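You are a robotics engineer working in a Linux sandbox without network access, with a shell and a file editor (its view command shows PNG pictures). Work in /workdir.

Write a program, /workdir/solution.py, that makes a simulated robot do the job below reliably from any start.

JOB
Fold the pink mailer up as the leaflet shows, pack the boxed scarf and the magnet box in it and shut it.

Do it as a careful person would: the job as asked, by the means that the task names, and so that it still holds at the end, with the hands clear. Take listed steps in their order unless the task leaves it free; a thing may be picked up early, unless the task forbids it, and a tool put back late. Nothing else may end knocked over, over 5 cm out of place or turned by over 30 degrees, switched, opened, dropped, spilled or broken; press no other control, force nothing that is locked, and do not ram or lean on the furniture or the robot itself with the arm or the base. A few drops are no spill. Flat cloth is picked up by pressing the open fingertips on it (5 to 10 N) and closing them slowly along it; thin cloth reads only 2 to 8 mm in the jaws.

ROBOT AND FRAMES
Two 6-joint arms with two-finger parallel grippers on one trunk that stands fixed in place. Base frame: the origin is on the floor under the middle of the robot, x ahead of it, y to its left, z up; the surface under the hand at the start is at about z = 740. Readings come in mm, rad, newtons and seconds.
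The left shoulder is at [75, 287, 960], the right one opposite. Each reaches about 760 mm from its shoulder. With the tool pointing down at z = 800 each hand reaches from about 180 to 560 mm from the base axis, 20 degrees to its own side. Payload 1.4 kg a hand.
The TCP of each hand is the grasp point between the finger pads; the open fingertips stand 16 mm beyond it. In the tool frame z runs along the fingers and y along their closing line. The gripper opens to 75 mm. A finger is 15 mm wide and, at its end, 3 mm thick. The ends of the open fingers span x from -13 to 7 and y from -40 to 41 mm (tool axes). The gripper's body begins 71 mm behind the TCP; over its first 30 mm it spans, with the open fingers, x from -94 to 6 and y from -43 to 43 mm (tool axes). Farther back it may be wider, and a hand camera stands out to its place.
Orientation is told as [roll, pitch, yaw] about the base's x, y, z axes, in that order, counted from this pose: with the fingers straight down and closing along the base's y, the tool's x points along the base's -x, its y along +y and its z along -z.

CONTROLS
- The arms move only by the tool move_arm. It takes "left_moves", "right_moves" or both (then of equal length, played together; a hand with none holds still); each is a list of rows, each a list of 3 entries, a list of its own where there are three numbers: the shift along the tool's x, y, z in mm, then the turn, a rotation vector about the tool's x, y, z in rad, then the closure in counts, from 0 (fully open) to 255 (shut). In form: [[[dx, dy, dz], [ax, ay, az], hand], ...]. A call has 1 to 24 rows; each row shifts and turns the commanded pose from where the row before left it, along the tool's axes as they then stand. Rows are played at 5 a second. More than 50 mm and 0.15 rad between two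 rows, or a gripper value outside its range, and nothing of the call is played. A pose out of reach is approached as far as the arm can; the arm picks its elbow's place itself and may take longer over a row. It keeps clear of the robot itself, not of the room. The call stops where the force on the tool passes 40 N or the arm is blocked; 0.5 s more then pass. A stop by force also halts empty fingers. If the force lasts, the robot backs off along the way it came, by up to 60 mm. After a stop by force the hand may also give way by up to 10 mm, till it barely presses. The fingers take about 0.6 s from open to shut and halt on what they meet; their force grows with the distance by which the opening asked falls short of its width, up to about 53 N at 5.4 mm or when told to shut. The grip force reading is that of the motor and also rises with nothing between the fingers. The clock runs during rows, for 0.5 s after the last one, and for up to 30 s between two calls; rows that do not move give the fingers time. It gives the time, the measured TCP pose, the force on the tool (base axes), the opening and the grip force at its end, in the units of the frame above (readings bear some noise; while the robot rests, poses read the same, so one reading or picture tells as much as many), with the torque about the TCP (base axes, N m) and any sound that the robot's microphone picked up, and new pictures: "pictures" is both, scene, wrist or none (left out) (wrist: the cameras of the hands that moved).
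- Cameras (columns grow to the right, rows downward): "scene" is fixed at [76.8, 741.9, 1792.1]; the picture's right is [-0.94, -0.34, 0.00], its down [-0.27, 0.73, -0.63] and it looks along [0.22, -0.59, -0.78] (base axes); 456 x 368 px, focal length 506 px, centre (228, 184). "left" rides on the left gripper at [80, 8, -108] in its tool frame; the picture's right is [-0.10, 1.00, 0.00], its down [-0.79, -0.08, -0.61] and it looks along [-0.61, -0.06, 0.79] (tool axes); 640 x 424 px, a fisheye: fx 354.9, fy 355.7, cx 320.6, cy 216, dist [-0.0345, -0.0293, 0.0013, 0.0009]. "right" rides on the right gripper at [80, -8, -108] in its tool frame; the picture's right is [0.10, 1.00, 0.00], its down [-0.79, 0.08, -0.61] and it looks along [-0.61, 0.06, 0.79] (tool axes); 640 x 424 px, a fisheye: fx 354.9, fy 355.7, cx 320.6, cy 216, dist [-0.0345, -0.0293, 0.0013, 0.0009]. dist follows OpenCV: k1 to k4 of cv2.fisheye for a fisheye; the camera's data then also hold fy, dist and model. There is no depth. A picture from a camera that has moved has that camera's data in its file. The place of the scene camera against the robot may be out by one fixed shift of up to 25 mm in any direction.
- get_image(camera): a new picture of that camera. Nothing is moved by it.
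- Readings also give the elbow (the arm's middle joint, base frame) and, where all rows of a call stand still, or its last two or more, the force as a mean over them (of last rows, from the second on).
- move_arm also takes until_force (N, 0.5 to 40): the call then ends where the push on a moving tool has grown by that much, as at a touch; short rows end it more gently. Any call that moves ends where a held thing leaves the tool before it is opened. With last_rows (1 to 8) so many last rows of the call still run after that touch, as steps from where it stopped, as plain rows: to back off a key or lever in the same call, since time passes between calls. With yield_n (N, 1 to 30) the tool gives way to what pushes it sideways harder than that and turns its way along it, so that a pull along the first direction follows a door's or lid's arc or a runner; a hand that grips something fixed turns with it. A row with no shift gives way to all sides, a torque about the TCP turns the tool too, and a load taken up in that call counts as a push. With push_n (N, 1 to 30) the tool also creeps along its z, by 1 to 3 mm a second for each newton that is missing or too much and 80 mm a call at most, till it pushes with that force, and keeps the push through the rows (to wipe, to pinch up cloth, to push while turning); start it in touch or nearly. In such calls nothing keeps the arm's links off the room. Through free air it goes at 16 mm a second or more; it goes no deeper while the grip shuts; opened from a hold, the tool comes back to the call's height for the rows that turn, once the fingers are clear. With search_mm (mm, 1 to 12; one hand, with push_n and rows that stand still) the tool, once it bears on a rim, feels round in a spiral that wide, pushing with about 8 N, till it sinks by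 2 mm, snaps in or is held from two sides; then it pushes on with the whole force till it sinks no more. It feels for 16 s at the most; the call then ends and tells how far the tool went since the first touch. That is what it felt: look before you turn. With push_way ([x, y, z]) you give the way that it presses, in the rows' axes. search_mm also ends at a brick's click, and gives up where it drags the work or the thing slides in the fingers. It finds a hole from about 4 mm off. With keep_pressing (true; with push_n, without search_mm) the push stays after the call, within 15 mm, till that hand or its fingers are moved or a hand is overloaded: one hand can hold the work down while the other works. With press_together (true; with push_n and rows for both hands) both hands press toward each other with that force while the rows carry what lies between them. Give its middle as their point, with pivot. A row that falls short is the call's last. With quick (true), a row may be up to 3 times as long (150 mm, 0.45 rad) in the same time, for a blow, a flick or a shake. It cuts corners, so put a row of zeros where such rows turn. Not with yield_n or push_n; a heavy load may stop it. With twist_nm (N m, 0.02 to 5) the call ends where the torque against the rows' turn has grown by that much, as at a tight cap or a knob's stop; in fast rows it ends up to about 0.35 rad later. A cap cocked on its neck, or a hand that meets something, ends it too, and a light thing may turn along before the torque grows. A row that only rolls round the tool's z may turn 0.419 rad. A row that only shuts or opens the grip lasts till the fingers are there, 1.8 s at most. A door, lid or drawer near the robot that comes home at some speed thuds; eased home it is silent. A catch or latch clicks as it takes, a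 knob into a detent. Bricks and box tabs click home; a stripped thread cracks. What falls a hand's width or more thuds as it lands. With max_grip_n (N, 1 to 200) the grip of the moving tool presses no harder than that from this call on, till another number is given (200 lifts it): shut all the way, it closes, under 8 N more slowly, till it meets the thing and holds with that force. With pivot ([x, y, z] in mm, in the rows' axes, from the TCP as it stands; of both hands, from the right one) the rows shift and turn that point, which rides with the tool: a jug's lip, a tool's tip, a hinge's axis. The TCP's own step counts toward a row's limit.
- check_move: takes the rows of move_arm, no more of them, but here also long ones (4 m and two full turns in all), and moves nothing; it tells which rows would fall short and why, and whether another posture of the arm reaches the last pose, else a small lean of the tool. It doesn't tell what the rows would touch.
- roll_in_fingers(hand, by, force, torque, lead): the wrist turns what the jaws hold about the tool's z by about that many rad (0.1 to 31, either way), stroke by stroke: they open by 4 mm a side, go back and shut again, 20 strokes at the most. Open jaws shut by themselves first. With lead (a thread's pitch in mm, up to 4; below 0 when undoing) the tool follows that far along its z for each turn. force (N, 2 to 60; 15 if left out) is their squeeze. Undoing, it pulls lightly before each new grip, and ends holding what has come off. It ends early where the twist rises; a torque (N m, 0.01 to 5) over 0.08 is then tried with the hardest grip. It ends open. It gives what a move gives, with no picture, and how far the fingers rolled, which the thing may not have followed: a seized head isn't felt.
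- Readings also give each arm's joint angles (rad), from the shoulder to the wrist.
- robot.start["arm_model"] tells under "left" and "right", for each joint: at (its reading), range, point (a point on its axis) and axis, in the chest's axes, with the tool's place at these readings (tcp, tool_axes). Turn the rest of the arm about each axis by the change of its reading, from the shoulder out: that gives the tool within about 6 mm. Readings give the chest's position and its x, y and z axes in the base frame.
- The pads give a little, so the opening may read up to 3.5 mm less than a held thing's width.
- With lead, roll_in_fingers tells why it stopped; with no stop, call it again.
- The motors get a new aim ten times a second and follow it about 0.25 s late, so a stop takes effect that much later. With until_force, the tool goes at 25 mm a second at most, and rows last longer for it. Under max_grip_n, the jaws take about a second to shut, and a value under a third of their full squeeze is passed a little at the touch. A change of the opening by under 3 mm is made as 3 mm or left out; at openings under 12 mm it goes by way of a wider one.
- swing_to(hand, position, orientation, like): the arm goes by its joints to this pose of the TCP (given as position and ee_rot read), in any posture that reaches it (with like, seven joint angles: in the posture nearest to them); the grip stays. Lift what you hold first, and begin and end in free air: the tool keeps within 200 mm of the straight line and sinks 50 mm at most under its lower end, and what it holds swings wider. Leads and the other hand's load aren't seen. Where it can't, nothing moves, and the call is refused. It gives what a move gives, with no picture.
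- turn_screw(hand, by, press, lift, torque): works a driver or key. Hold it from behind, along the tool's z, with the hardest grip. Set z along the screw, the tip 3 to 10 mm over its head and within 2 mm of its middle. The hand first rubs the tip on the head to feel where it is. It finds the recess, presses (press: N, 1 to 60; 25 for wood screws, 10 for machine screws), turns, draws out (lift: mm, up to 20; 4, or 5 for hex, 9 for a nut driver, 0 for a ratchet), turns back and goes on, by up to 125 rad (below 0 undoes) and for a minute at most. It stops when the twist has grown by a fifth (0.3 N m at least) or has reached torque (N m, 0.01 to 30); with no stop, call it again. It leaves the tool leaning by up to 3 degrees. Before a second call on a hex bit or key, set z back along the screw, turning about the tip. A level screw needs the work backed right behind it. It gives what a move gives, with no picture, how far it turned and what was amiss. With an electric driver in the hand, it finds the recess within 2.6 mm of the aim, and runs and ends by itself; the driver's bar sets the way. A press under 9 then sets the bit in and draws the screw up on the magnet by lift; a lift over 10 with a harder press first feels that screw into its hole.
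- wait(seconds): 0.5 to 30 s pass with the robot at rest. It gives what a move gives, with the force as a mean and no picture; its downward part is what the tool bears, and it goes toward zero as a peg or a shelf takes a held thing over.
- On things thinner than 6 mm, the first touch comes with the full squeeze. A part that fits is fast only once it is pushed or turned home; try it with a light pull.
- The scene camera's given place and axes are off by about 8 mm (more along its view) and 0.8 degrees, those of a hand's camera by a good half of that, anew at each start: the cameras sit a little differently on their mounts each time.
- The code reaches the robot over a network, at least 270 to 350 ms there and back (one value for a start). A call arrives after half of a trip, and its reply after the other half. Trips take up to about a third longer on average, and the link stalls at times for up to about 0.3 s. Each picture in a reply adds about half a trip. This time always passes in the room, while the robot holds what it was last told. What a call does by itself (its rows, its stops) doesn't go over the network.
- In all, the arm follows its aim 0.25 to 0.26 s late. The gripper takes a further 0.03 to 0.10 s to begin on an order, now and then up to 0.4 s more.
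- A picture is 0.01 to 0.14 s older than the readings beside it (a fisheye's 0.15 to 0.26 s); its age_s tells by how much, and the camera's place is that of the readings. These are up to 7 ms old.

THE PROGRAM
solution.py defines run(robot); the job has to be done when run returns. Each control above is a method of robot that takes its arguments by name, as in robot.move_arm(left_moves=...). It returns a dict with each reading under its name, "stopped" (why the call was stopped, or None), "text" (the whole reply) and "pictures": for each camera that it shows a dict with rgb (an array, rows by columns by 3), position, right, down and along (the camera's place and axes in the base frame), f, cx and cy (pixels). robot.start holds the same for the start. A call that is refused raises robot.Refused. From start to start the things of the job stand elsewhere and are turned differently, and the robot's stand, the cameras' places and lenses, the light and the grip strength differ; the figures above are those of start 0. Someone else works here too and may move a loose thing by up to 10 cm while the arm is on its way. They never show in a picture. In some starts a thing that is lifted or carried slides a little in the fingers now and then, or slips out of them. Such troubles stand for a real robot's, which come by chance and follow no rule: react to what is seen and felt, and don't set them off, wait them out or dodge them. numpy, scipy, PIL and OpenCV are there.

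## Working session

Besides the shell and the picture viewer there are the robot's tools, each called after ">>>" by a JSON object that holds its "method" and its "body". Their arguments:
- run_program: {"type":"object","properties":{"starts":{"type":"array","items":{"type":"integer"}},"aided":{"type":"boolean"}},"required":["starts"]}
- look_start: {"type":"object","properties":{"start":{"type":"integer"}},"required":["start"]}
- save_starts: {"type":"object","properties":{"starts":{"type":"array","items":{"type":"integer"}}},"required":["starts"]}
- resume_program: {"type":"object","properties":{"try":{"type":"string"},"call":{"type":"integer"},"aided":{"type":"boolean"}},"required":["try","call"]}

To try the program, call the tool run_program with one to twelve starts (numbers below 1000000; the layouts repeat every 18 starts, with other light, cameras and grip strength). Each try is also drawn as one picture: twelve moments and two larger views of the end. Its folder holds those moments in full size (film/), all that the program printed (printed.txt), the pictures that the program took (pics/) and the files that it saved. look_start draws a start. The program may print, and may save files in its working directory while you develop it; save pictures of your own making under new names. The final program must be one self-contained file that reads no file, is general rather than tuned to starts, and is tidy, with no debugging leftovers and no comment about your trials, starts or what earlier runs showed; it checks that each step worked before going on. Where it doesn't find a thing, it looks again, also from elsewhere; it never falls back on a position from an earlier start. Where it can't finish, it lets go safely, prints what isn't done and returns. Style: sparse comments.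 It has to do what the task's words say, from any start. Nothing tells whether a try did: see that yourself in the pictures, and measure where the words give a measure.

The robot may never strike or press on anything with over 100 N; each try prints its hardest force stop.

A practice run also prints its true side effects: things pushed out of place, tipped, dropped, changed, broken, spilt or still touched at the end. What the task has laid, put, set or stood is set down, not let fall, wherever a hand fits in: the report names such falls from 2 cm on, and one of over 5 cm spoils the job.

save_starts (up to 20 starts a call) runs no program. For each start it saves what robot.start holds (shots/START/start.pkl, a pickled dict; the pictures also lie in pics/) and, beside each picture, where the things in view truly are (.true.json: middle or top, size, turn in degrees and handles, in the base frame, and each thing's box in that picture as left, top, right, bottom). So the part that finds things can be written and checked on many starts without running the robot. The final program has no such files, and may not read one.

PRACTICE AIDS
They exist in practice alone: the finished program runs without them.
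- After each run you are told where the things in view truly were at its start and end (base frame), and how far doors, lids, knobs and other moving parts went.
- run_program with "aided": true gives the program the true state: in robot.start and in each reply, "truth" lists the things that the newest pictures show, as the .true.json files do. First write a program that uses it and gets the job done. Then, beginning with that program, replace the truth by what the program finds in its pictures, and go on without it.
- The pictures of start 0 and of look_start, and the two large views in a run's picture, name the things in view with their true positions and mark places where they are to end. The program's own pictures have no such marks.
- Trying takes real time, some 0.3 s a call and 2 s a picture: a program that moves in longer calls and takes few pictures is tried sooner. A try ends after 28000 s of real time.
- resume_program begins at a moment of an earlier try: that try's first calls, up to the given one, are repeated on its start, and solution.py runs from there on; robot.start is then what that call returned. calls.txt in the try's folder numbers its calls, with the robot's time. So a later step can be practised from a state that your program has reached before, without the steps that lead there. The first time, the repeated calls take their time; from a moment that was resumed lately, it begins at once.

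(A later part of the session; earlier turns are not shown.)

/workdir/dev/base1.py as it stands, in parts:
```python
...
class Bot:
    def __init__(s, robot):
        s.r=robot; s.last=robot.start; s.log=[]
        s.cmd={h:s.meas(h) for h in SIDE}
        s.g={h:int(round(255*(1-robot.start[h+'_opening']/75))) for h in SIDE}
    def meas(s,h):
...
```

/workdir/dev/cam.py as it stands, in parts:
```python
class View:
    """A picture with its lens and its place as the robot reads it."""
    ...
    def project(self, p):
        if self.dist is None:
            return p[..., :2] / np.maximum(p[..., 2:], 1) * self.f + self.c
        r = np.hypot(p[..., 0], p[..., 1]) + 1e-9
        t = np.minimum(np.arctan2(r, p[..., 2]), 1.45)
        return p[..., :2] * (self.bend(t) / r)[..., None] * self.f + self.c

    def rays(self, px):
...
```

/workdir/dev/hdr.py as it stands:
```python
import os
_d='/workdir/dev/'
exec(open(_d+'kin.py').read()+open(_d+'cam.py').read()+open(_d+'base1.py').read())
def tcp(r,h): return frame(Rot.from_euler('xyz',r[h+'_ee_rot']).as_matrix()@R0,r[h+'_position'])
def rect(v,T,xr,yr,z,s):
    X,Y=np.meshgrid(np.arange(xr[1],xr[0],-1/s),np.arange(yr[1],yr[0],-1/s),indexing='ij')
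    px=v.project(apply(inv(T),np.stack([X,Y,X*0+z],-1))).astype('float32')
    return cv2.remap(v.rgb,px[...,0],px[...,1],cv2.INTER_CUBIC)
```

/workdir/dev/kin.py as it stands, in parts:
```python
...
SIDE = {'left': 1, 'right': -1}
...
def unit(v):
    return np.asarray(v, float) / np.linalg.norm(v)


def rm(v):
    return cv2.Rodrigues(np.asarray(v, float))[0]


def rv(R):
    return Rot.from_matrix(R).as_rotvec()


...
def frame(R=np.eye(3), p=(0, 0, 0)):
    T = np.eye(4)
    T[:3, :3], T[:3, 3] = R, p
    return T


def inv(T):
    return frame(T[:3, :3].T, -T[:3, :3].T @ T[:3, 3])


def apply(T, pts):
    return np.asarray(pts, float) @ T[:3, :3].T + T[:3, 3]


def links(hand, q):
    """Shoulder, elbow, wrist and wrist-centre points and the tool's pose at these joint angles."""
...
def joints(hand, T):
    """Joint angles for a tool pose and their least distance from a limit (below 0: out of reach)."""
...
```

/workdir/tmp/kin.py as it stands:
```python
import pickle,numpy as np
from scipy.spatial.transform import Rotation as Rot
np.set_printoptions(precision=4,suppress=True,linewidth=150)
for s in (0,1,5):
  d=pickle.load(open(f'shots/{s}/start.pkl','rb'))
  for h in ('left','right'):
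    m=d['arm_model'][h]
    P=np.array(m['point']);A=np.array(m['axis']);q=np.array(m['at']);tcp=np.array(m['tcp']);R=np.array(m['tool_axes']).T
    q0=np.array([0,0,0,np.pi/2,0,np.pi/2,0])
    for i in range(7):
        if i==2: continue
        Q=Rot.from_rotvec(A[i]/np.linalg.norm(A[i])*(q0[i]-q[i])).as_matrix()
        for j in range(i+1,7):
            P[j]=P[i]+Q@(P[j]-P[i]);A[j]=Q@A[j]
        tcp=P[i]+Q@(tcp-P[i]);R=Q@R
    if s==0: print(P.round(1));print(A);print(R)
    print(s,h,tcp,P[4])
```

View /workdir/tmp/a.png

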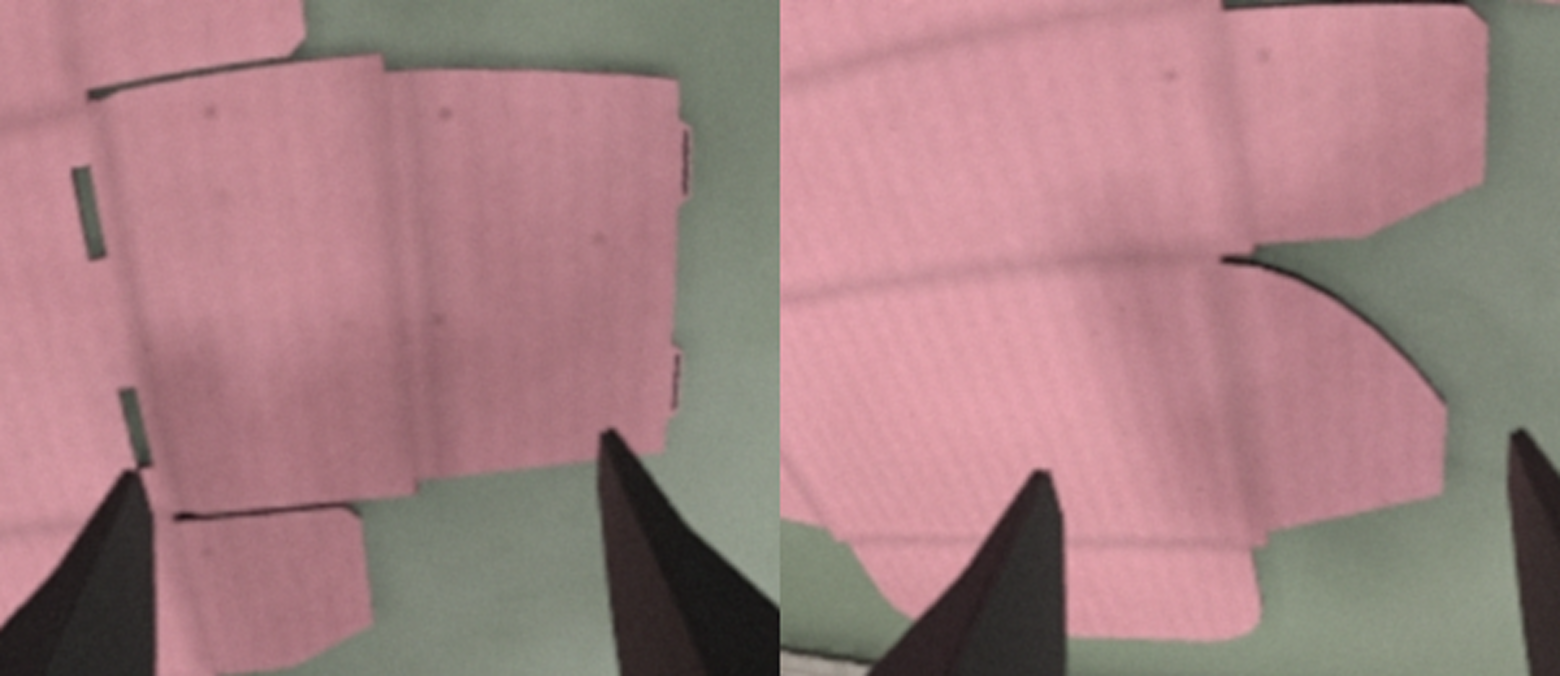

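```bash
cd /workdir; cat > tmp/ba.py <<'EOF'
exec(open('dev/hdr.py').read())
from scipy.optimize import least_squares
from scipy.ndimage import map_coordinates, distance_transform_edt
from scipy.spatial import cKDTree
L=pickle.load(open('runs/003_start2/log.pkl','rb'))
M=frame(p=[381,-30,740])
half=np.array([[-114.5,12],[-114.5,86],[-113,114],[-98,134],[-60,134],[-56,130],[-56,100],[-53,100],[-53,150],[-50,150],[-50,215],
 [50,215],[50,150],[53,150],[53,100],[56,100],[56,130],[60,134],[98,134],[112,114],[112,90],
 [118,90],[125,102],[135,112],[150,123],[172,133],[200,133],[217,80],[221,77],[258,75],[268,71],[274,58],[274,0]],float)
skip={6,14,20}
slot=np.array([18,40,81,85.])
def segs(half,slot):
    S=[]
    for s in (1,-1):
        h=half*[1,s]
        S+=[(h[i],h[i+1]) for i in range(len(h)-1) if i not in skip]
        for k in (1,-1):
            c=np.array([[slot[0],slot[2]],[slot[1],slot[2]],[slot[1],slot[3]],[slot[0],slot[3]]])*[k,s]
            S+=[(c[i],c[(i+1)%4]) for i in range(4)]
    return np.array(S)
def sd(P,S):
    a,b=S[:,0],S[:,1]; d=b-a
    t=np.clip(((P[:,None]-a)*d).sum(-1)/(d*d).sum(-1),0,1)
    e=P[:,None]-a-t[...,None]*d; D=np.linalg.norm(e,axis=-1); j=D.argmin(1)
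    return j,D[np.arange(len(P)),j]
views=[]
for i in range(1,14):
    r=L[i][1]
    if 'left' not in r['pictures']: continue
    v=View(r['pictures']['left']); im=v.rgb.astype('float32')
    ch=cv2.GaussianBlur(im[...,0]-im[...,1],(0,0),.6)
    big=cv2.resize(ch,None,fx=4,fy=4,interpolation=cv2.INTER_CUBIC)
    m=(big>24).astype('uint8')
    cs,_=cv2.findContours(m,cv2.RETR_LIST,cv2.CHAIN_APPROX_NONE)
    P=(np.vstack([c[:,0] for c in cs])[::10]+.5)/4-.5
    dark=cv2.dilate(cv2.morphologyEx((im.max(-1)<90).astype('uint8'),cv2.MORPH_OPEN,np.ones((5,5))),np.ones((9,9)))
    ok=(dark[P[:,1].astype(int),P[:,0].astype(int)]==0)&(P[:,0]>3)&(P[:,0]<636)&(P[:,1]>3)&(P[:,1]<420)
    views.append([v,inv(M)@v.pose,v.rays(P[ok]),i])
def back(T,d):
    d=d@T[:3,:3].T; t=(3-T[2,3])/np.minimum(d[:,2],-1e-3); return (T[:3,3]+d*t[:,None])[:,:2],t
def upd(T,x): return frame(rm(x[:3]*.003)@T[:3,:3],T[:3,3]+x[3:])
S=segs(half,slot)
for w in views:
    P,t=back(w[1],w[2]); ok=(t<450)&(P[:,0]<315)&(abs(P[:,1])<260); w[2]=w[2][ok]
    for sc in (15,8,4,2):
        f=lambda x: np.r_[sd(back(upd(w[1],x),w[2])[0],S)[1],x*.1]
        x=least_squares(f,np.zeros(6),loss='cauchy',f_scale=sc,max_nfev=25).x; w[1]=upd(w[1],x)
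    print(w[3],np.median(sd(back(w[1],w[2])[0],S)[1]),w[1][:3,3]-(inv(M)@w[0].pose)[:3,3],np.degrees(rv(w[1][:3,:3]@w[0].pose[:3,:3].T)))
views=[w for w in views if np.median(sd(back(w[1],w[2])[0],S)[1])<2]
h0=half.copy()
for it in range(5):
    S=segs(half,slot); J=[]
    for w in views:
        j,D=sd(back(w[1],w[2])[0],S); J.append((j[D<4],w[2][D<4]))
    n=half.size
    def f(x):
        hh=half+x[:n].reshape(-1,2); S=segs(hh,slot+x[n:n+4]); out=[]
        nn=(S[:,1]-S[:,0])[:,::-1]*[1,-1]; nn/=np.linalg.norm(nn,axis=1)[:,None]
        for k,w in enumerate(views):
            P,t=back(upd(w[1],x[n+4+6*k:n+10+6*k]),J[k][1]); j=J[k][0]
            out.append(((P-S[j,0])*nn[j]).sum(1)*200/t)
        return np.concatenate(out+[(hh-h0).ravel()*.1,[30*(hh[0,0]+hh[1,0]+229),30*(hh[-1,0]+hh[-2,0]-548),30*hh[-1,1]]])
    x=least_squares(f,np.zeros(n+4+6*len(views)),loss='cauchy',f_scale=.5,max_nfev=10).x
    half=half+x[:n].reshape(-1,2); slot=slot+x[n:n+4]
    for k,w in enumerate(views): w[1]=upd(w[1],x[n+4+6*k:n+10+6*k])
print(half.round(1).tolist(),slot)
acc=0;W=0
for w in views:
    print(w[3],np.median(sd(back(w[1],w[2])[0],segs(half,slot))[1]).round(2),w[1][:3,3]-(inv(M)@w[0].pose)[:3,3],np.degrees(rv(w[1][:3,:3]@w[0].pose[:3,:3].T)))
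    v=w[0]; im=rect(v,w[1],(-125,285),(-10,230),3,3.5).astype('float32')
    dark=cv2.dilate(cv2.morphologyEx((v.rgb.max(-1)<100).astype('uint8'),cv2.MORPH_OPEN,np.ones((5,5))),np.ones((9,9)))
    import copy; v2=copy.copy(v); v2.rgb=(1-dark).astype('float32'); v2.rgb[:3]=0;v2.rgb[-3:]=0;v2.rgb[:,:3]=0;v2.rgb[:,-3:]=0
    X,Y=np.meshgrid(np.arange(285,-125,-1/3.5),np.arange(230,-10,-1/3.5),indexing='ij')
    d=np.linalg.norm(np.stack([X,Y,X*0],-1)-w[1][:3,3],axis=-1)
    wt=np.clip(rect(v2,w[1],(-125,285),(-10,230),3,3.5),0,1)*(200/d)**8
    acc=acc+im*wt[...,None];W=W+wt
im=(acc/(W[...,None]+1e-9)).astype('uint8')[...,::-1].copy()
for x in range(-120,290,10):
    for y in range(0,230,10): cv2.circle(im,(int((230-y)*3.5),int((285-x)*3.5)),2 if x%50==0 and y%50==0 else 1,(255,0,0),-1)
cv2.imwrite('tmp/a.png',cv2.rotate(im,cv2.ROTATE_90_CLOCKWISE))
pickle.dump([(w[3],w[1]) for w in views],open('tmp/poses003.pkl','wb'))
EOF
time python3 tmp/ba.py
```

```text
1 0.900791583328223 [ 1.9 11.5  7.5] [3.3 1.1 2.2]
2 1.7853869551695425 [-6.5  7.8 10.6] [3.5 3.8 1. ]
3 0.9210458605028151 [8.1 1.4 3.6] [2.3 0.4 1.3]
4 0.8443705711427754 [11.9  3.8  5.5] [3.4 1.1 2.1]
5 1.5758693366859307 [-5.4 11.   2.5] [2.2 2.2 0.7]
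6 0.5760929580896351 [-1.5 16.1  2.2] [1.7 4.8 0.1]
7 1.0994425540960948 [ -5.8   3.  -10.6] [ 4.5 -2.   0.1]
8 0.9935575516630222 [6.2 4.8 3.6] [2.2 3.2 0.4]
9 0.9935612159483714 [-3.   5.6 -0.6] [2.4 2.8 1. ]
10 0.910830939648341 [12.1 -2.5 -2.3] [4.8 0.3 2.3]
12 1.11220982903523 [ 4.9 12.4  2.3] [0.6 0.2 3.4]
13 1.4218692556917307 [-3.   3.7  3.3] [2.8 1.5 1. ]
[[-114.5, 11.9], [-114.5, 75.5], [-110.3, 110.5], [-96.6, 134.4], [-61.0, 134.5], [-56.4, 130.4], [-56.2, 100.0], [-55.8, 100.0], [-55.2, 149.1], [-51.3, 150.1], [-48.1, 214.9], [48.5, 214.7], [51.5, 150.2], [55.3, 148.5], [56.7, 100.1], [56.0, 100.0], [56.0, 130.0], [61.7, 134.5], [97.0, 134.4], [111.2, 109.5], [112.5, 90.0], [120.1, 89.1], [124.9, 98.4], [136.2, 110.6], [149.4, 120.9], [161.8, 128.7], [194.5, 128.6], [211.9, 79.6], [222.5, 72.4], [255.6, 72.2], [266.5, 67.3], [273.9, 55.7], [274.1, -0.0]] [17.6 38.8 79.4 83.4]
1 0.16 [2.6 7.7 8.2] [3.8 1.2 2.4]
2 0.15 [-6.4  2.2  7.4] [4.  3.6 1.4]
3 0.15 [ 9.3 -1.3  6.1] [2.7 0.9 1.4]
4 0.13 [12.7  2.6  6.2] [3.6 1.3 2.1]
5 0.12 [-5.2  4.3  5.3] [3.3 2.7 1.2]
6 0.09 [-8.6  5.   2.5] [3.3 4.4 1.8]
7 0.16 [  7.4   2.1 -11.6] [4.7 0.1 0. ]
8 0.14 [ 5.8 -3.3  3.1] [3.7 3.  0.9]
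9 0.16 [ 1.2 -1.4 -3.4] [3.8 3.8 1. ]
10 0.15 [16.2  3.  -4.2] [3.6 1.1 2.3]
12 0.16 [5.8 6.3 0.9] [1.7 0.2 3.5]
13 0.15 [-0.3 -2.   2.4] [3.8 2.  0.9]
real	0m21.286s
user	0m25.002s
sys	0m0.830s
```

View /workdir/tmp/a.png

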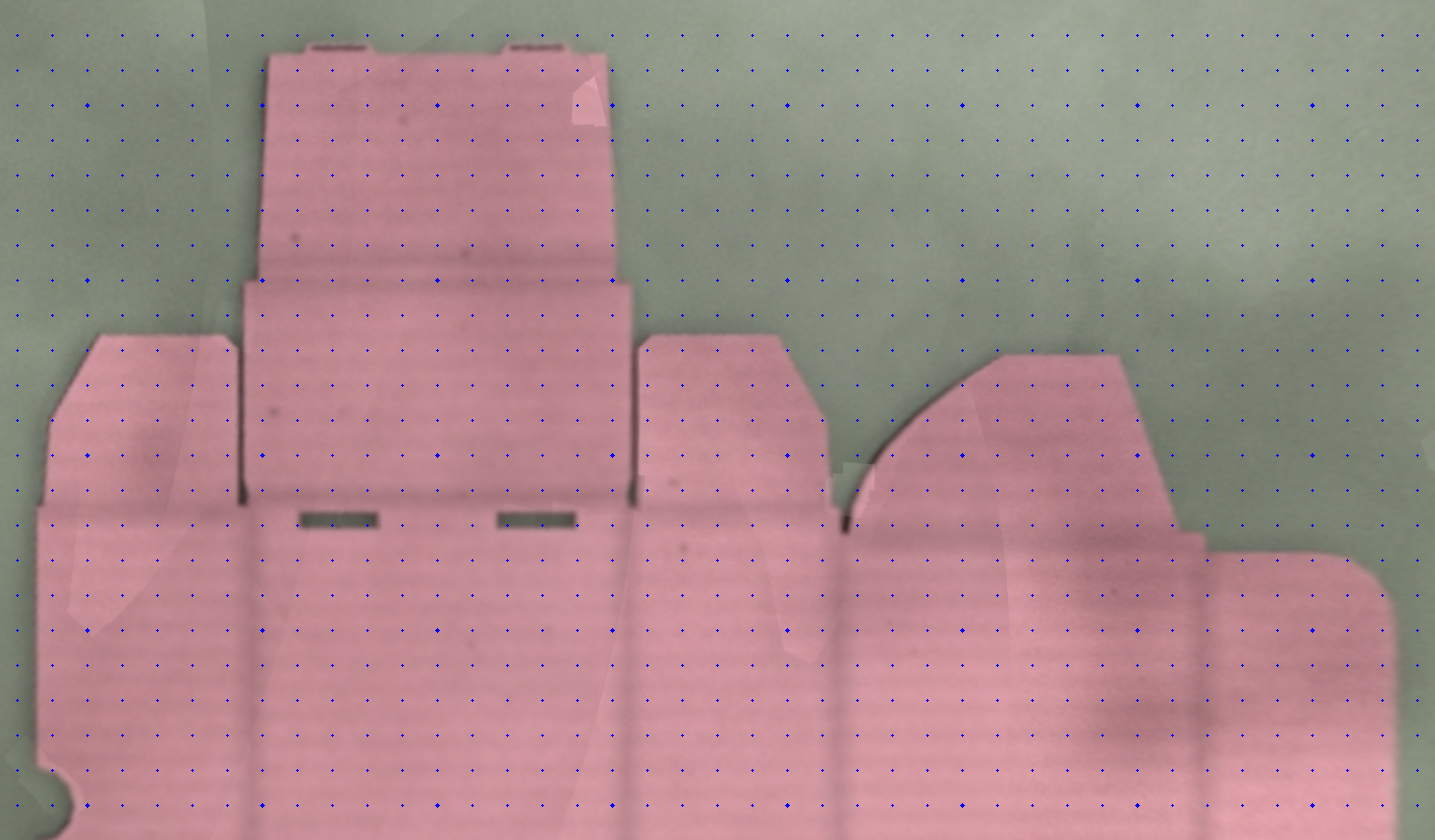

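```bash
cd /workdir; python3 - <<'EOF'
import cv2,numpy as np
o=[]
for f in ('023','025'):
    a=cv2.imread(f'runs/003_start2/pics/{f}_right.png')[140:424,70:570]
    a=cv2.resize((255*(a/255.)**.55).astype('uint8'),None,fx=3,fy=3,interpolation=cv2.INTER_CUBIC)
    o.append(a)
cv2.imwrite('tmp/a.png',np.vstack([o[0][:720],o[1][:720]]))
EOF
```

```text
(no output)
```

View /workdir/tmp/a.png

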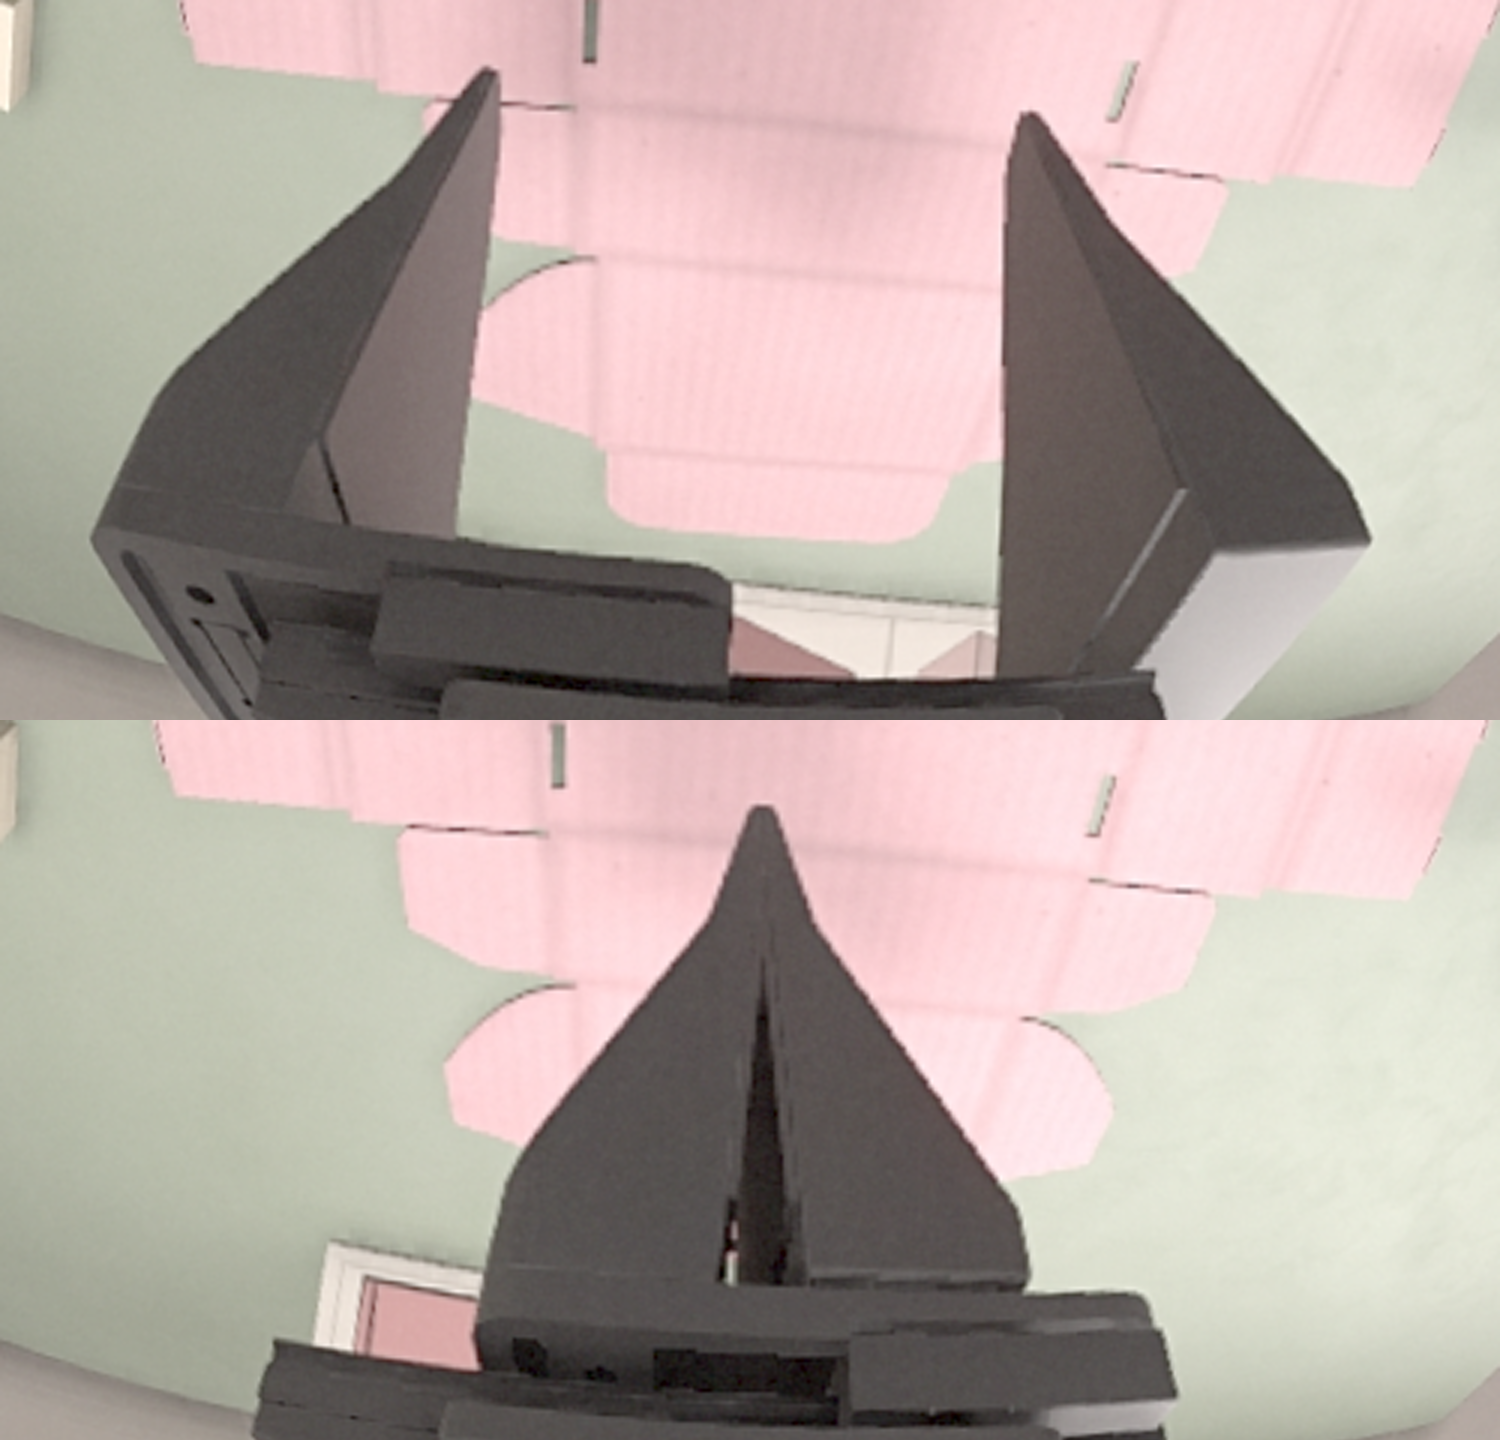

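```bash
cd /workdir; cat > tmp/t.py <<'EOF'
exec(open('dev/hdr.py').read())
L=pickle.load(open('runs/003_start2/log.pkl','rb'))
r=L[15][1]; v=View(r['pictures']['right']); C=inv(tcp(r,'right'))@v.pose
print(C[:3,3])
def ray(u): return C[:3,:3]@v.rays((np.array(u)+.5)/3-.5+[70,140])
def tri(a,b,s):
    da,db=ray(a),ray(b); oa=C[:3,3]-[0,s*37.5,0]; ob=C[:3,3]
    t=np.linalg.lstsq(np.c_[da,-db],ob-oa,rcond=None)[0]
    return oa+da*t[0], ob+db*t[1]
for n,a,b,s in [('tip',(480,69),(752,86),-1),('knee',(385,185),(712,200),-1),('sh',(165,388),(513,450),-1),('base',(92,540),(474,612),-1),('pad',(322,430),(733,478),-1),
  ('tip',(1037,113),(773,86),1),('knee',(1110,222),(818,208),1),('sh',(1343,482),(1015,486),1),('base',(1372,542),(1030,558),1),('pad',(1184,488),(793,490),1)]:
    print(n,*tri(a,b,s))
for u,s in (((492,67),-1),((500,105),-1),((470,400),-1),((457,535),-1),((1022,113),1),((1006,180),1),((1002,400),1),((998,670),1)):
    d=ray(u); print(u,C[:3,3]+d*(s*37.5-C[1,3])/d[1])
# finger silhouettes over starts
ims=[]
for h in SIDE:
    acc=[]
    for s in range(18):
        im=cv2.imread(f'shots/{s}/pics/000_{h}.png').astype(float)
        acc.append(im.max(-1))
    ims.append(np.mean([(a<75) for a in acc],0)*255)
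cv2.imwrite('tmp/a.png',np.hstack(ims)[120:])
EOF
python3 tmp/t.py
```

```text
[  80.3   -7.6 -107.9]
tip [ 7.8 -0.6 17.3] [ 8.  -0.6 17.5]
knee [  9.7  -5.3 -13.3] [ 10.5  -5.3 -12.7]
sh [  4.7 -22.5 -43.4] [  3.6 -22.6 -44.7]
base [  4.5 -23.1 -63.1] [  4.3 -23.1 -63.3]
pad [  8.   -2.2 -48.6] [  7.5  -2.2 -49.2]
tip [ 8.4  2.2 17. ] [ 8.6  2.2 17.1]
knee [ 6.8  7.5 -5.5] [ 5.8  7.5 -6.2]
sh [  8.1  23.3 -49.3] [  8.2  23.3 -49.3]
base [  9.1  22.9 -58.1] [  9.2  22.9 -58.1]
pad [  8.8   2.9 -50. ] [  8.3   2.9 -50.7]
(492, 67) [  5.4 -37.5  22.3]
(500, 105) [ -3.7 -37.5  26.7]
(470, 400) [-33.2 -37.5  -5.9]
(457, 535) [-43.8 -37.5 -22.5]
(1022, 113) [ 8.2 37.5 16.9]
(1006, 180) [-2.7 37.5 16. ]
(1002, 400) [-23.1  37.5  -8.4]
(998, 670) [-42.8  37.5 -40.7][ WARN:0@1.330] global loadsave.cpp:1063 imwrite_ Unsupported depth image for selected encoder is fallbacked to CV_8U.
```

View /workdir/tmp/a.png

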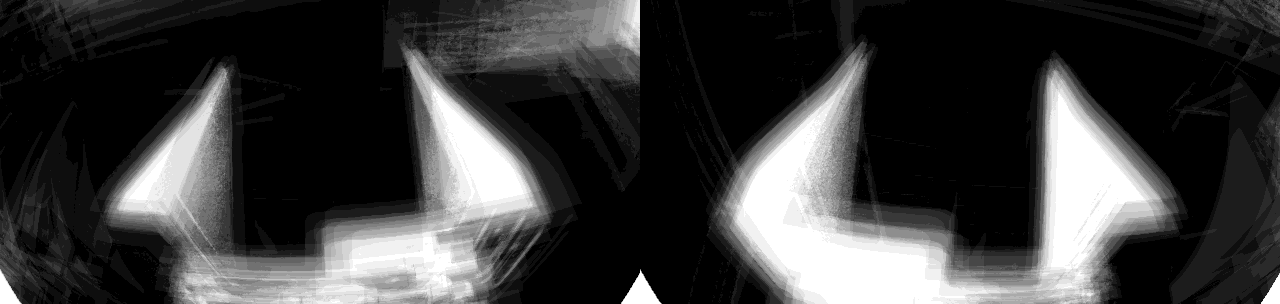

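```bash
cd /workdir; cat > tmp/fing.py <<'EOF'
exec(open('dev/hdr.py').read())
from scipy.optimize import least_squares
np.set_printoptions(precision=2)
def nominal(h):
    s=SIDE[h]; a=unit([-.6088,-.0596*s,.7911]); r=unit([-.0975*s,.9952,0]); r=unit(r-a*(r@a))
    return frame(np.c_[r,np.cross(a,r),a],[80,7.8*s,-107.5])
data=[]
for s in range(18):
    r=pickle.load(open(f'shots/{s}/start.pkl','rb'))
    for h in SIDE: data.append(dict(v=View(r['pictures'][h]),h=h,o=75,k=(s,h)))
L=pickle.load(open('runs/003_start2/log.pkl','rb'))
for i in (1,7,10,15,17,19,21,23,25):
    r=L[i][1]
    for h in r['pictures']: data.append(dict(v=View(r['pictures'][h]),h=h,o=r[h+'_opening'],k=(2,h)))
keys=sorted({d['k'] for d in data})
def shape(p,o):
    x0,t0,z1,t1,z2,t2,x1,x2,zt=p
    out=[];
    for s in (1,-1):
        V=np.array([[x0,t2,-57],[x0,t2,z2],[x0,t1,z1],[x0,t0,zt],[x0,0,zt],[x1,0,zt],[x2,0,-25]]); V[:,1]=(V[:,1]+o/2)*s
        for i,n in ((0,3),(1,14),(2,10),(3,1),(4,4),(5,14)):
            if i>=4 and o<30: continue
            for t in (np.arange(n)+1)/(n+1): out.append(np.r_[V[i]+t*(V[i+1]-V[i]),unit(V[i+1]-V[i])*s])
    return np.array(out)
p=np.array([6.3,1.5,-9,6.5,-47,23,-3,-36,16.]); p0=p.copy(); X=np.zeros((len(keys),6))
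def cam(d,x): C=nominal(d['h']); return frame(rm(x[:3]*.002)@C[:3,:3],C[:3,3]+x[3:])
def proj(d,p,x):
    S=shape(p,d['o']); Ci=inv(cam(d,x)); a=d['v'].project(apply(Ci,S[:,:3])); b=d['v'].project(apply(Ci,S[:,:3]+S[:,3:]))
    t=b-a; t/=np.linalg.norm(t,axis=1)[:,None]; return a,np.c_[-t[:,1],t[:,0]]
def hits(d,p,x,R):
    a,n=proj(d,p,x); u=np.arange(-R,R+.01,.25)
    P=(a[:,None]+n[:,None]*u[:,None]).astype('float32')
    g=cv2.remap(cv2.GaussianBlur(d['v'].rgb.astype('float32'),(0,0),.7),P[...,0],P[...,1],cv2.INTER_LINEAR)
    D=g[:,6:]-g[:,:-6]; sc=np.linalg.norm(D,axis=-1)*(D.sum(-1)>0)
    j=sc.argmax(1); return a+n*u[3:-3][j][:,None],n,sc.max(1)>20
for it,R in enumerate((22,14,8,5,4,4)):
    H=[hits(d,p,X[keys.index(d['k'])],R) for d in data]
    def res(d,Hh,p,x): return ((proj(d,p,x)[0]-Hh[0])*Hh[1]).sum(1)*Hh[2]
    for k,key in enumerate(keys):
        X[k]=least_squares(lambda x:np.concatenate([res(d,Hh,p,x) for d,Hh in zip(data,H) if d['k']==key]+[x*.25]),X[k],loss='soft_l1',f_scale=R/8).x
    if it>1:
      for _ in range(3):
        r0=[];J=[]
        for d,Hh in zip(data,H):
            k=keys.index(d['k']); r=res(d,Hh,p,X[k]); w=1/np.sqrt(1+(r/.5)**2); Jd=np.zeros((len(r),9+X.size))
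            for i in range(9): Jd[:,i]=(res(d,Hh,p+np.eye(9)[i]*.01,X[k])-r)/.01
            for i in range(6): Jd[:,9+6*k+i]=(res(d,Hh,p,X[k]+np.eye(6)[i]*.01)-r)/.01
            r0.append(r*w);J.append(Jd*w[:,None])
        J=np.vstack(J);r0=np.concatenate(r0); W=np.r_[np.full(9,.001),np.full(X.size,.03)]
        dx=np.linalg.solve(J.T@J+np.diag(W),-J.T@r0-W*np.r_[p-p0,X.ravel()]); p=p+dx[:9]; X=X+dx[9:].reshape(-1,6)
    print(p,X.mean(0),X.std(0))
print([ (d['k'],np.median(abs(res(d,Hh,p,X[keys.index(d['k'])])[Hh[2]])).round(2).item()) for d,Hh in zip(data,H)])
print(X[keys.index((2,'left'))],X[keys.index((2,'right'))]); print(np.linalg.norm(X[:,3:],axis=1))
EOF
time python3 tmp/fing.py
```

```text
[  6.3   1.5  -9.    6.5 -47.   23.   -3.  -36.   16. ] [-0.95 -7.59 -0.85  0.23  0.79  2.86] [4.25 3.76 4.3  3.32 2.31 3.99]
[  6.3   1.5  -9.    6.5 -47.   23.   -3.  -36.   16. ] [-0.85 -6.78  0.03  0.06  1.01  2.91] [3.3  2.33 2.14 3.29 2.75 4.06]
[  8.72   1.73 -13.74   6.71 -51.36  22.19  -5.05 -33.55  14.57] [-1.02  1.71  0.18 -0.    1.01  0.18] [2.31 2.14 1.92 3.2  2.52 4.1 ]
[  8.99   1.56 -14.19   6.55 -51.78  22.03  -5.23 -33.38  14.49] [-0.96  1.93  0.31 -0.    1.05  0.01] [2.3  2.06 2.04 3.21 2.5  4.13]
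[  9.16   1.36 -14.51   6.44 -51.98  21.88  -5.29 -33.3   14.49] [-1.    1.81  0.31 -0.    1.04 -0.  ] [2.35 2.03 2.04 3.22 2.55 4.12]
[  9.18   1.32 -14.62   6.45 -52.    21.86  -5.35 -33.29  14.46] [-0.99  1.73  0.34 -0.    1.05  0.01] [2.4  2.09 2.04 3.21 2.53 4.12]
[((0, 'left'), 0.21), ((0, 'right'), 0.22), ((1, 'left'), 0.2), ((1, 'right'), 0.24), ((2, 'left'), 0.22), ((2, 'right'), 0.24), ((3, 'left'), 0.23), ((3, 'right'), 0.22), ((4, 'left'), 0.16), ((4, 'right'), 0.23), ((5, 'left'), 0.24), ((5, 'right'), 0.24), ((6, 'left'), 0.21), ((6, 'right'), 0.23), ((7, 'left'), 0.23), ((7, 'right'), 0.24), ((8, 'left'), 0.23), ((8, 'right'), 0.23), ((9, 'left'), 0.22), ((9, 'right'), 0.23), ((10, 'left'), 0.18), ((10, 'right'), 0.18), ((11, 'left'), 0.17), ((11, 'right'), 0.19), ((12, 'left'), 0.24), ((12, 'right'), 0.2), ((13, 'left'), 0.24), ((13, 'right'), 0.23), ((14, 'left'), 0.2), ((14, 'right'), 0.17), ((15, 'left'), 0.23), ((15, 'right'), 0.22), ((16, 'left'), 0.24), ((16, 'right'), 0.17), ((17, 'left'), 0.2), ((17, 'right'), 0.22), ((2, 'left'), 0.22), ((2, 'left'), 0.22), ((2, 'left'), 0.2), ((2, 'right'), 0.22), ((2, 'right'), 0.26), ((2, 'right'), 0.26), ((2, 'right'), 0.25), ((2, 'right'), 0.25), ((2, 'right'), 0.25)]
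[ 0.01  1.5   0.36  0.83  3.95 -4.03] [ 4.24  2.46  6.25  1.32  1.34 -7.17]
[3.83 5.27 2.81 6.13 5.71 7.41 7.58 9.3  8.1  3.24 2.8  4.63 4.63 5.19 5.91 4.28 8.03 6.18 8.19 5.3  3.85 6.23 2.66 4.44 9.13 4.64 8.99 4.78 6.91
 6.43 8.27 2.9  3.   3.18 2.6  6.94]
real	0m25.461s
user	0m25.691s
sys	0m0.454s
```

```bash
cd /workdir; python3 - <<'EOF'
s=open('tmp/fing.py').read()
s=s.replace("x0,t0,z1,t1,z2,t2,x1,x2,zt=p","x0,t0,z1,t1,z2,t2,x1,x2,zt,y2,y0,bias,t3=p")
s=s.replace("V=np.array([[x0,t2,-57],[x0,t2,z2],[x0,t1,z1],[x0,t0,zt],[x0,0,zt],[x1,0,zt],[x2,0,-25]])","V=np.array([[x0,t3,-58],[x0,t2,z2],[x0,t1,z1],[x0,t0,zt],[x0,y0,zt],[x1,y0,zt],[x2,y2,-25]])")
s=s.replace("-3,-36,16.])","-3,-36,16.,1.5,0,0,23])")
s=s.replace("return a,np.c_[-t[:,1],t[:,0]]","n=np.c_[-t[:,1],t[:,0]]; return a+n*p[11],n")
s=s.replace("9+X.size","13+X.size").replace("range(9)","range(13)").replace("np.eye(9)","np.eye(13)").replace("Jd[:,9+","Jd[:,13+").replace("np.full(9,.001)","np.full(13,.001)").replace("dx[:9]","dx[:13]").replace("dx[9:]","dx[13:]")
s=s.replace("(22,14,8,5,4,4)","(22,14,8,5,4,4,3,3)")
s=s.replace("print([ (d['k']","print([ (d['k'][0]")
open('tmp/fing.py','w').write(s)
EOF
time python3 tmp/fing.py | tail -7
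```

```text
[  9.12   1.43 -15.18   6.02 -51.97  21.36  -2.93 -32.82  10.76   0.16  -0.87   0.61  21.62] [-0.94  0.39  0.17 -0.01  1.01  0.01] [2.42 2.06 2.02 3.21 2.47 4.07]
[  9.14   1.45 -15.26   6.06 -51.93  21.35  -2.96 -32.87  10.76   0.13  -0.9    0.51  21.65] [-0.98  0.35  0.21 -0.01  1.01  0.  ] [2.46 2.11 1.97 3.21 2.48 4.07]
[  9.12   1.44 -15.16   6.02 -52.    21.38  -2.89 -32.83  10.75   0.15  -0.89   0.58  21.63] [-0.96  0.37  0.17 -0.01  1.    0.01] [2.44 2.11 2.01 3.19 2.46 4.06]
[(0, 0.17), (0, 0.15), (1, 0.23), (1, 0.23), (2, 0.16), (2, 0.23), (3, 0.21), (3, 0.18), (4, 0.21), (4, 0.23), (5, 0.21), (5, 0.21), (6, 0.18), (6, 0.21), (7, 0.2), (7, 0.22), (8, 0.05), (8, 0.13), (9, 0.2), (9, 0.19), (10, 0.2), (10, 0.18), (11, 0.17), (11, 0.19), (12, 0.19), (12, 0.23), (13, 0.21), (13, 0.19), (14, 0.21), (14, 0.07), (15, 0.2), (15, 0.2), (16, 0.21), (16, 0.19), (17, 0.23), (17, 0.22), (2, 0.17), (2, 0.23), (2, 0.19), (2, 0.24), (2, 0.21), (2, 0.06), (2, 0.23), (2, 0.23), (2, 0.2)]
[ 0.28 -0.18 -1.53  0.93  3.46 -3.97] [ 3.63 -0.17  5.88  1.61  1.19 -7.35]
[3.72 5.28 2.66 6.26 5.35 7.62 7.41 9.16 8.11 3.27 2.57 4.43 4.7  5.22 5.63 4.16 7.84 6.15 8.14 5.17 3.75 6.11 2.57 4.21 8.87 4.6  9.03 4.88 6.72
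 6.32 8.14 2.4  2.9  3.07 2.49 6.82]
real	0m38.368s
user	0m39.253s
sys	0m0.397s
```

```bash
cd /workdir; cat >> dev/hdr.py <<'EOF'
def nominal(h):
    s=SIDE[h]; a=unit([-.6088,-.0596*s,.7911]); r=unit([-.0975*s,.9952,0]); r=unit(r-a*(r@a))
    return frame(np.c_[r,np.cross(a,r),a],[80,7.8*s,-107.5])
def jac(h,q):
    T=links(h,q)[-1]; J=np.zeros((6,6))
    for i in range(6):
        U=links(h,q+np.eye(6)[i]*1e-5)[-1]; J[:3,i]=(U[:3,3]-T[:3,3])/1e-5; J[3:,i]=rv(U[:3,:3]@T[:3,:3].T)/1e-5
    return J
EOF
cat > tmp/t.py <<'EOF'
exec(open('dev/hdr.py').read())
np.set_printoptions(precision=2)
L=pickle.load(open('runs/003_start2/log.pkl','rb'))
M=frame(p=[381,-30,740])
for i,C in pickle.load(open('tmp/poses003.pkl','rb')):
    r=L[i][1]; T=tcp(r,'left'); C0=nominal('left'); C0[:3,3]+=[0.9,3.5,-4]
    U=M@C@inv(C0); q=joints('left',T)[0]; qp=joints('left',tcp(L[i-1][1],'left'))[0]
    print(i,U[:3,3]-T[:3,3],'q',q,'dq',np.degrees(joints('left',U)[0]-q),np.sign(q-qp))
EOF
python3 tmp/t.py
```

```text
1 [ 1.39 14.35  0.06] q [0.68 0.84 0.94 1.27 1.57 0.49] dq [-0.8   1.94 -3.34  4.76  2.33  1.37] [ 1.  1. -1. -1. -1. -1.]
2 [-8.87  5.79 -5.49] q [0.5  0.85 0.95 0.92 1.56 0.48] dq [ 0.59  3.56 -6.36  7.88  2.4   1.2 ] [-1.  1.  1. -1. -1. -1.]
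3 [ 8.02  2.49 -0.21] q [0.48 0.65 1.56 0.93 1.56 0.48] dq [-0.12  3.07 -4.99  4.    2.06  1.25] [-1. -1.  1.  1. -1. -1.]
4 [10.25  9.09 -1.66] q [0.63 0.45 1.89 0.81 1.56 0.47] dq [-1.36  3.25 -4.12  3.94  2.22  0.71] [ 1. -1.  1. -1.  1. -1.]
5 [-7.5   7.14 -4.93] q [0.45 0.81 1.28 0.7  1.56 0.47] dq [ 0.32  1.62 -2.49  4.78  2.23  0.94] [-1.  1. -1. -1. -1.  1.]
6 [ -9.8    8.05 -11.34] q [0.44 1.01 1.02 0.47 1.55 0.48] dq [ 0.24  2.5  -4.51  7.38  2.2   1.1 ] [-1.  1. -1. -1. -1.  1.]
7 [  9.43   9.97 -15.25] q [0.5  0.65 1.21 1.14 1.11 1.45] dq [-0.49  3.32 -3.97  3.31  4.   -1.  ] [ 1. -1.  1.  1. -1.  1.]
8 [ 0.49  3.8  -2.06] q [0.39 0.65 1.58 0.88 1.1  1.46] dq [ 0.23  2.12 -4.19  5.66  2.39  1.34] [-1.  1.  1. -1. -1.  1.]
9 [ -4.01   5.43 -10.54] q [0.36 0.92 1.17 0.72 1.07 1.5 ] dq [ 0.19  2.35 -4.04  6.27  2.48  0.66] [-1.  1. -1. -1. -1.  1.]
10 [15.12 10.15 -8.9 ] q [0.67 0.53 1.77 0.76 1.17 1.47] dq [-1.74  2.93 -3.59  3.56  2.26  0.53] [ 1. -1.  1.  1.  1. -1.]
12 [ 5.16 12.37 -6.26] q [ 1.02  0.73  1.31  0.95  2.04 -1.28] dq [-1.16  2.   -1.79  2.58  1.02  2.58] [ 1.  1. -1.  1.  1. -1.]
13 [-5.37  7.95 -7.86] q [ 0.87  0.85  1.16  0.73  2.09 -1.34] dq [ 0.17  2.02 -2.4   4.92  1.29  0.8 ] [-1.  1. -1. -1.  1. -1.]
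```

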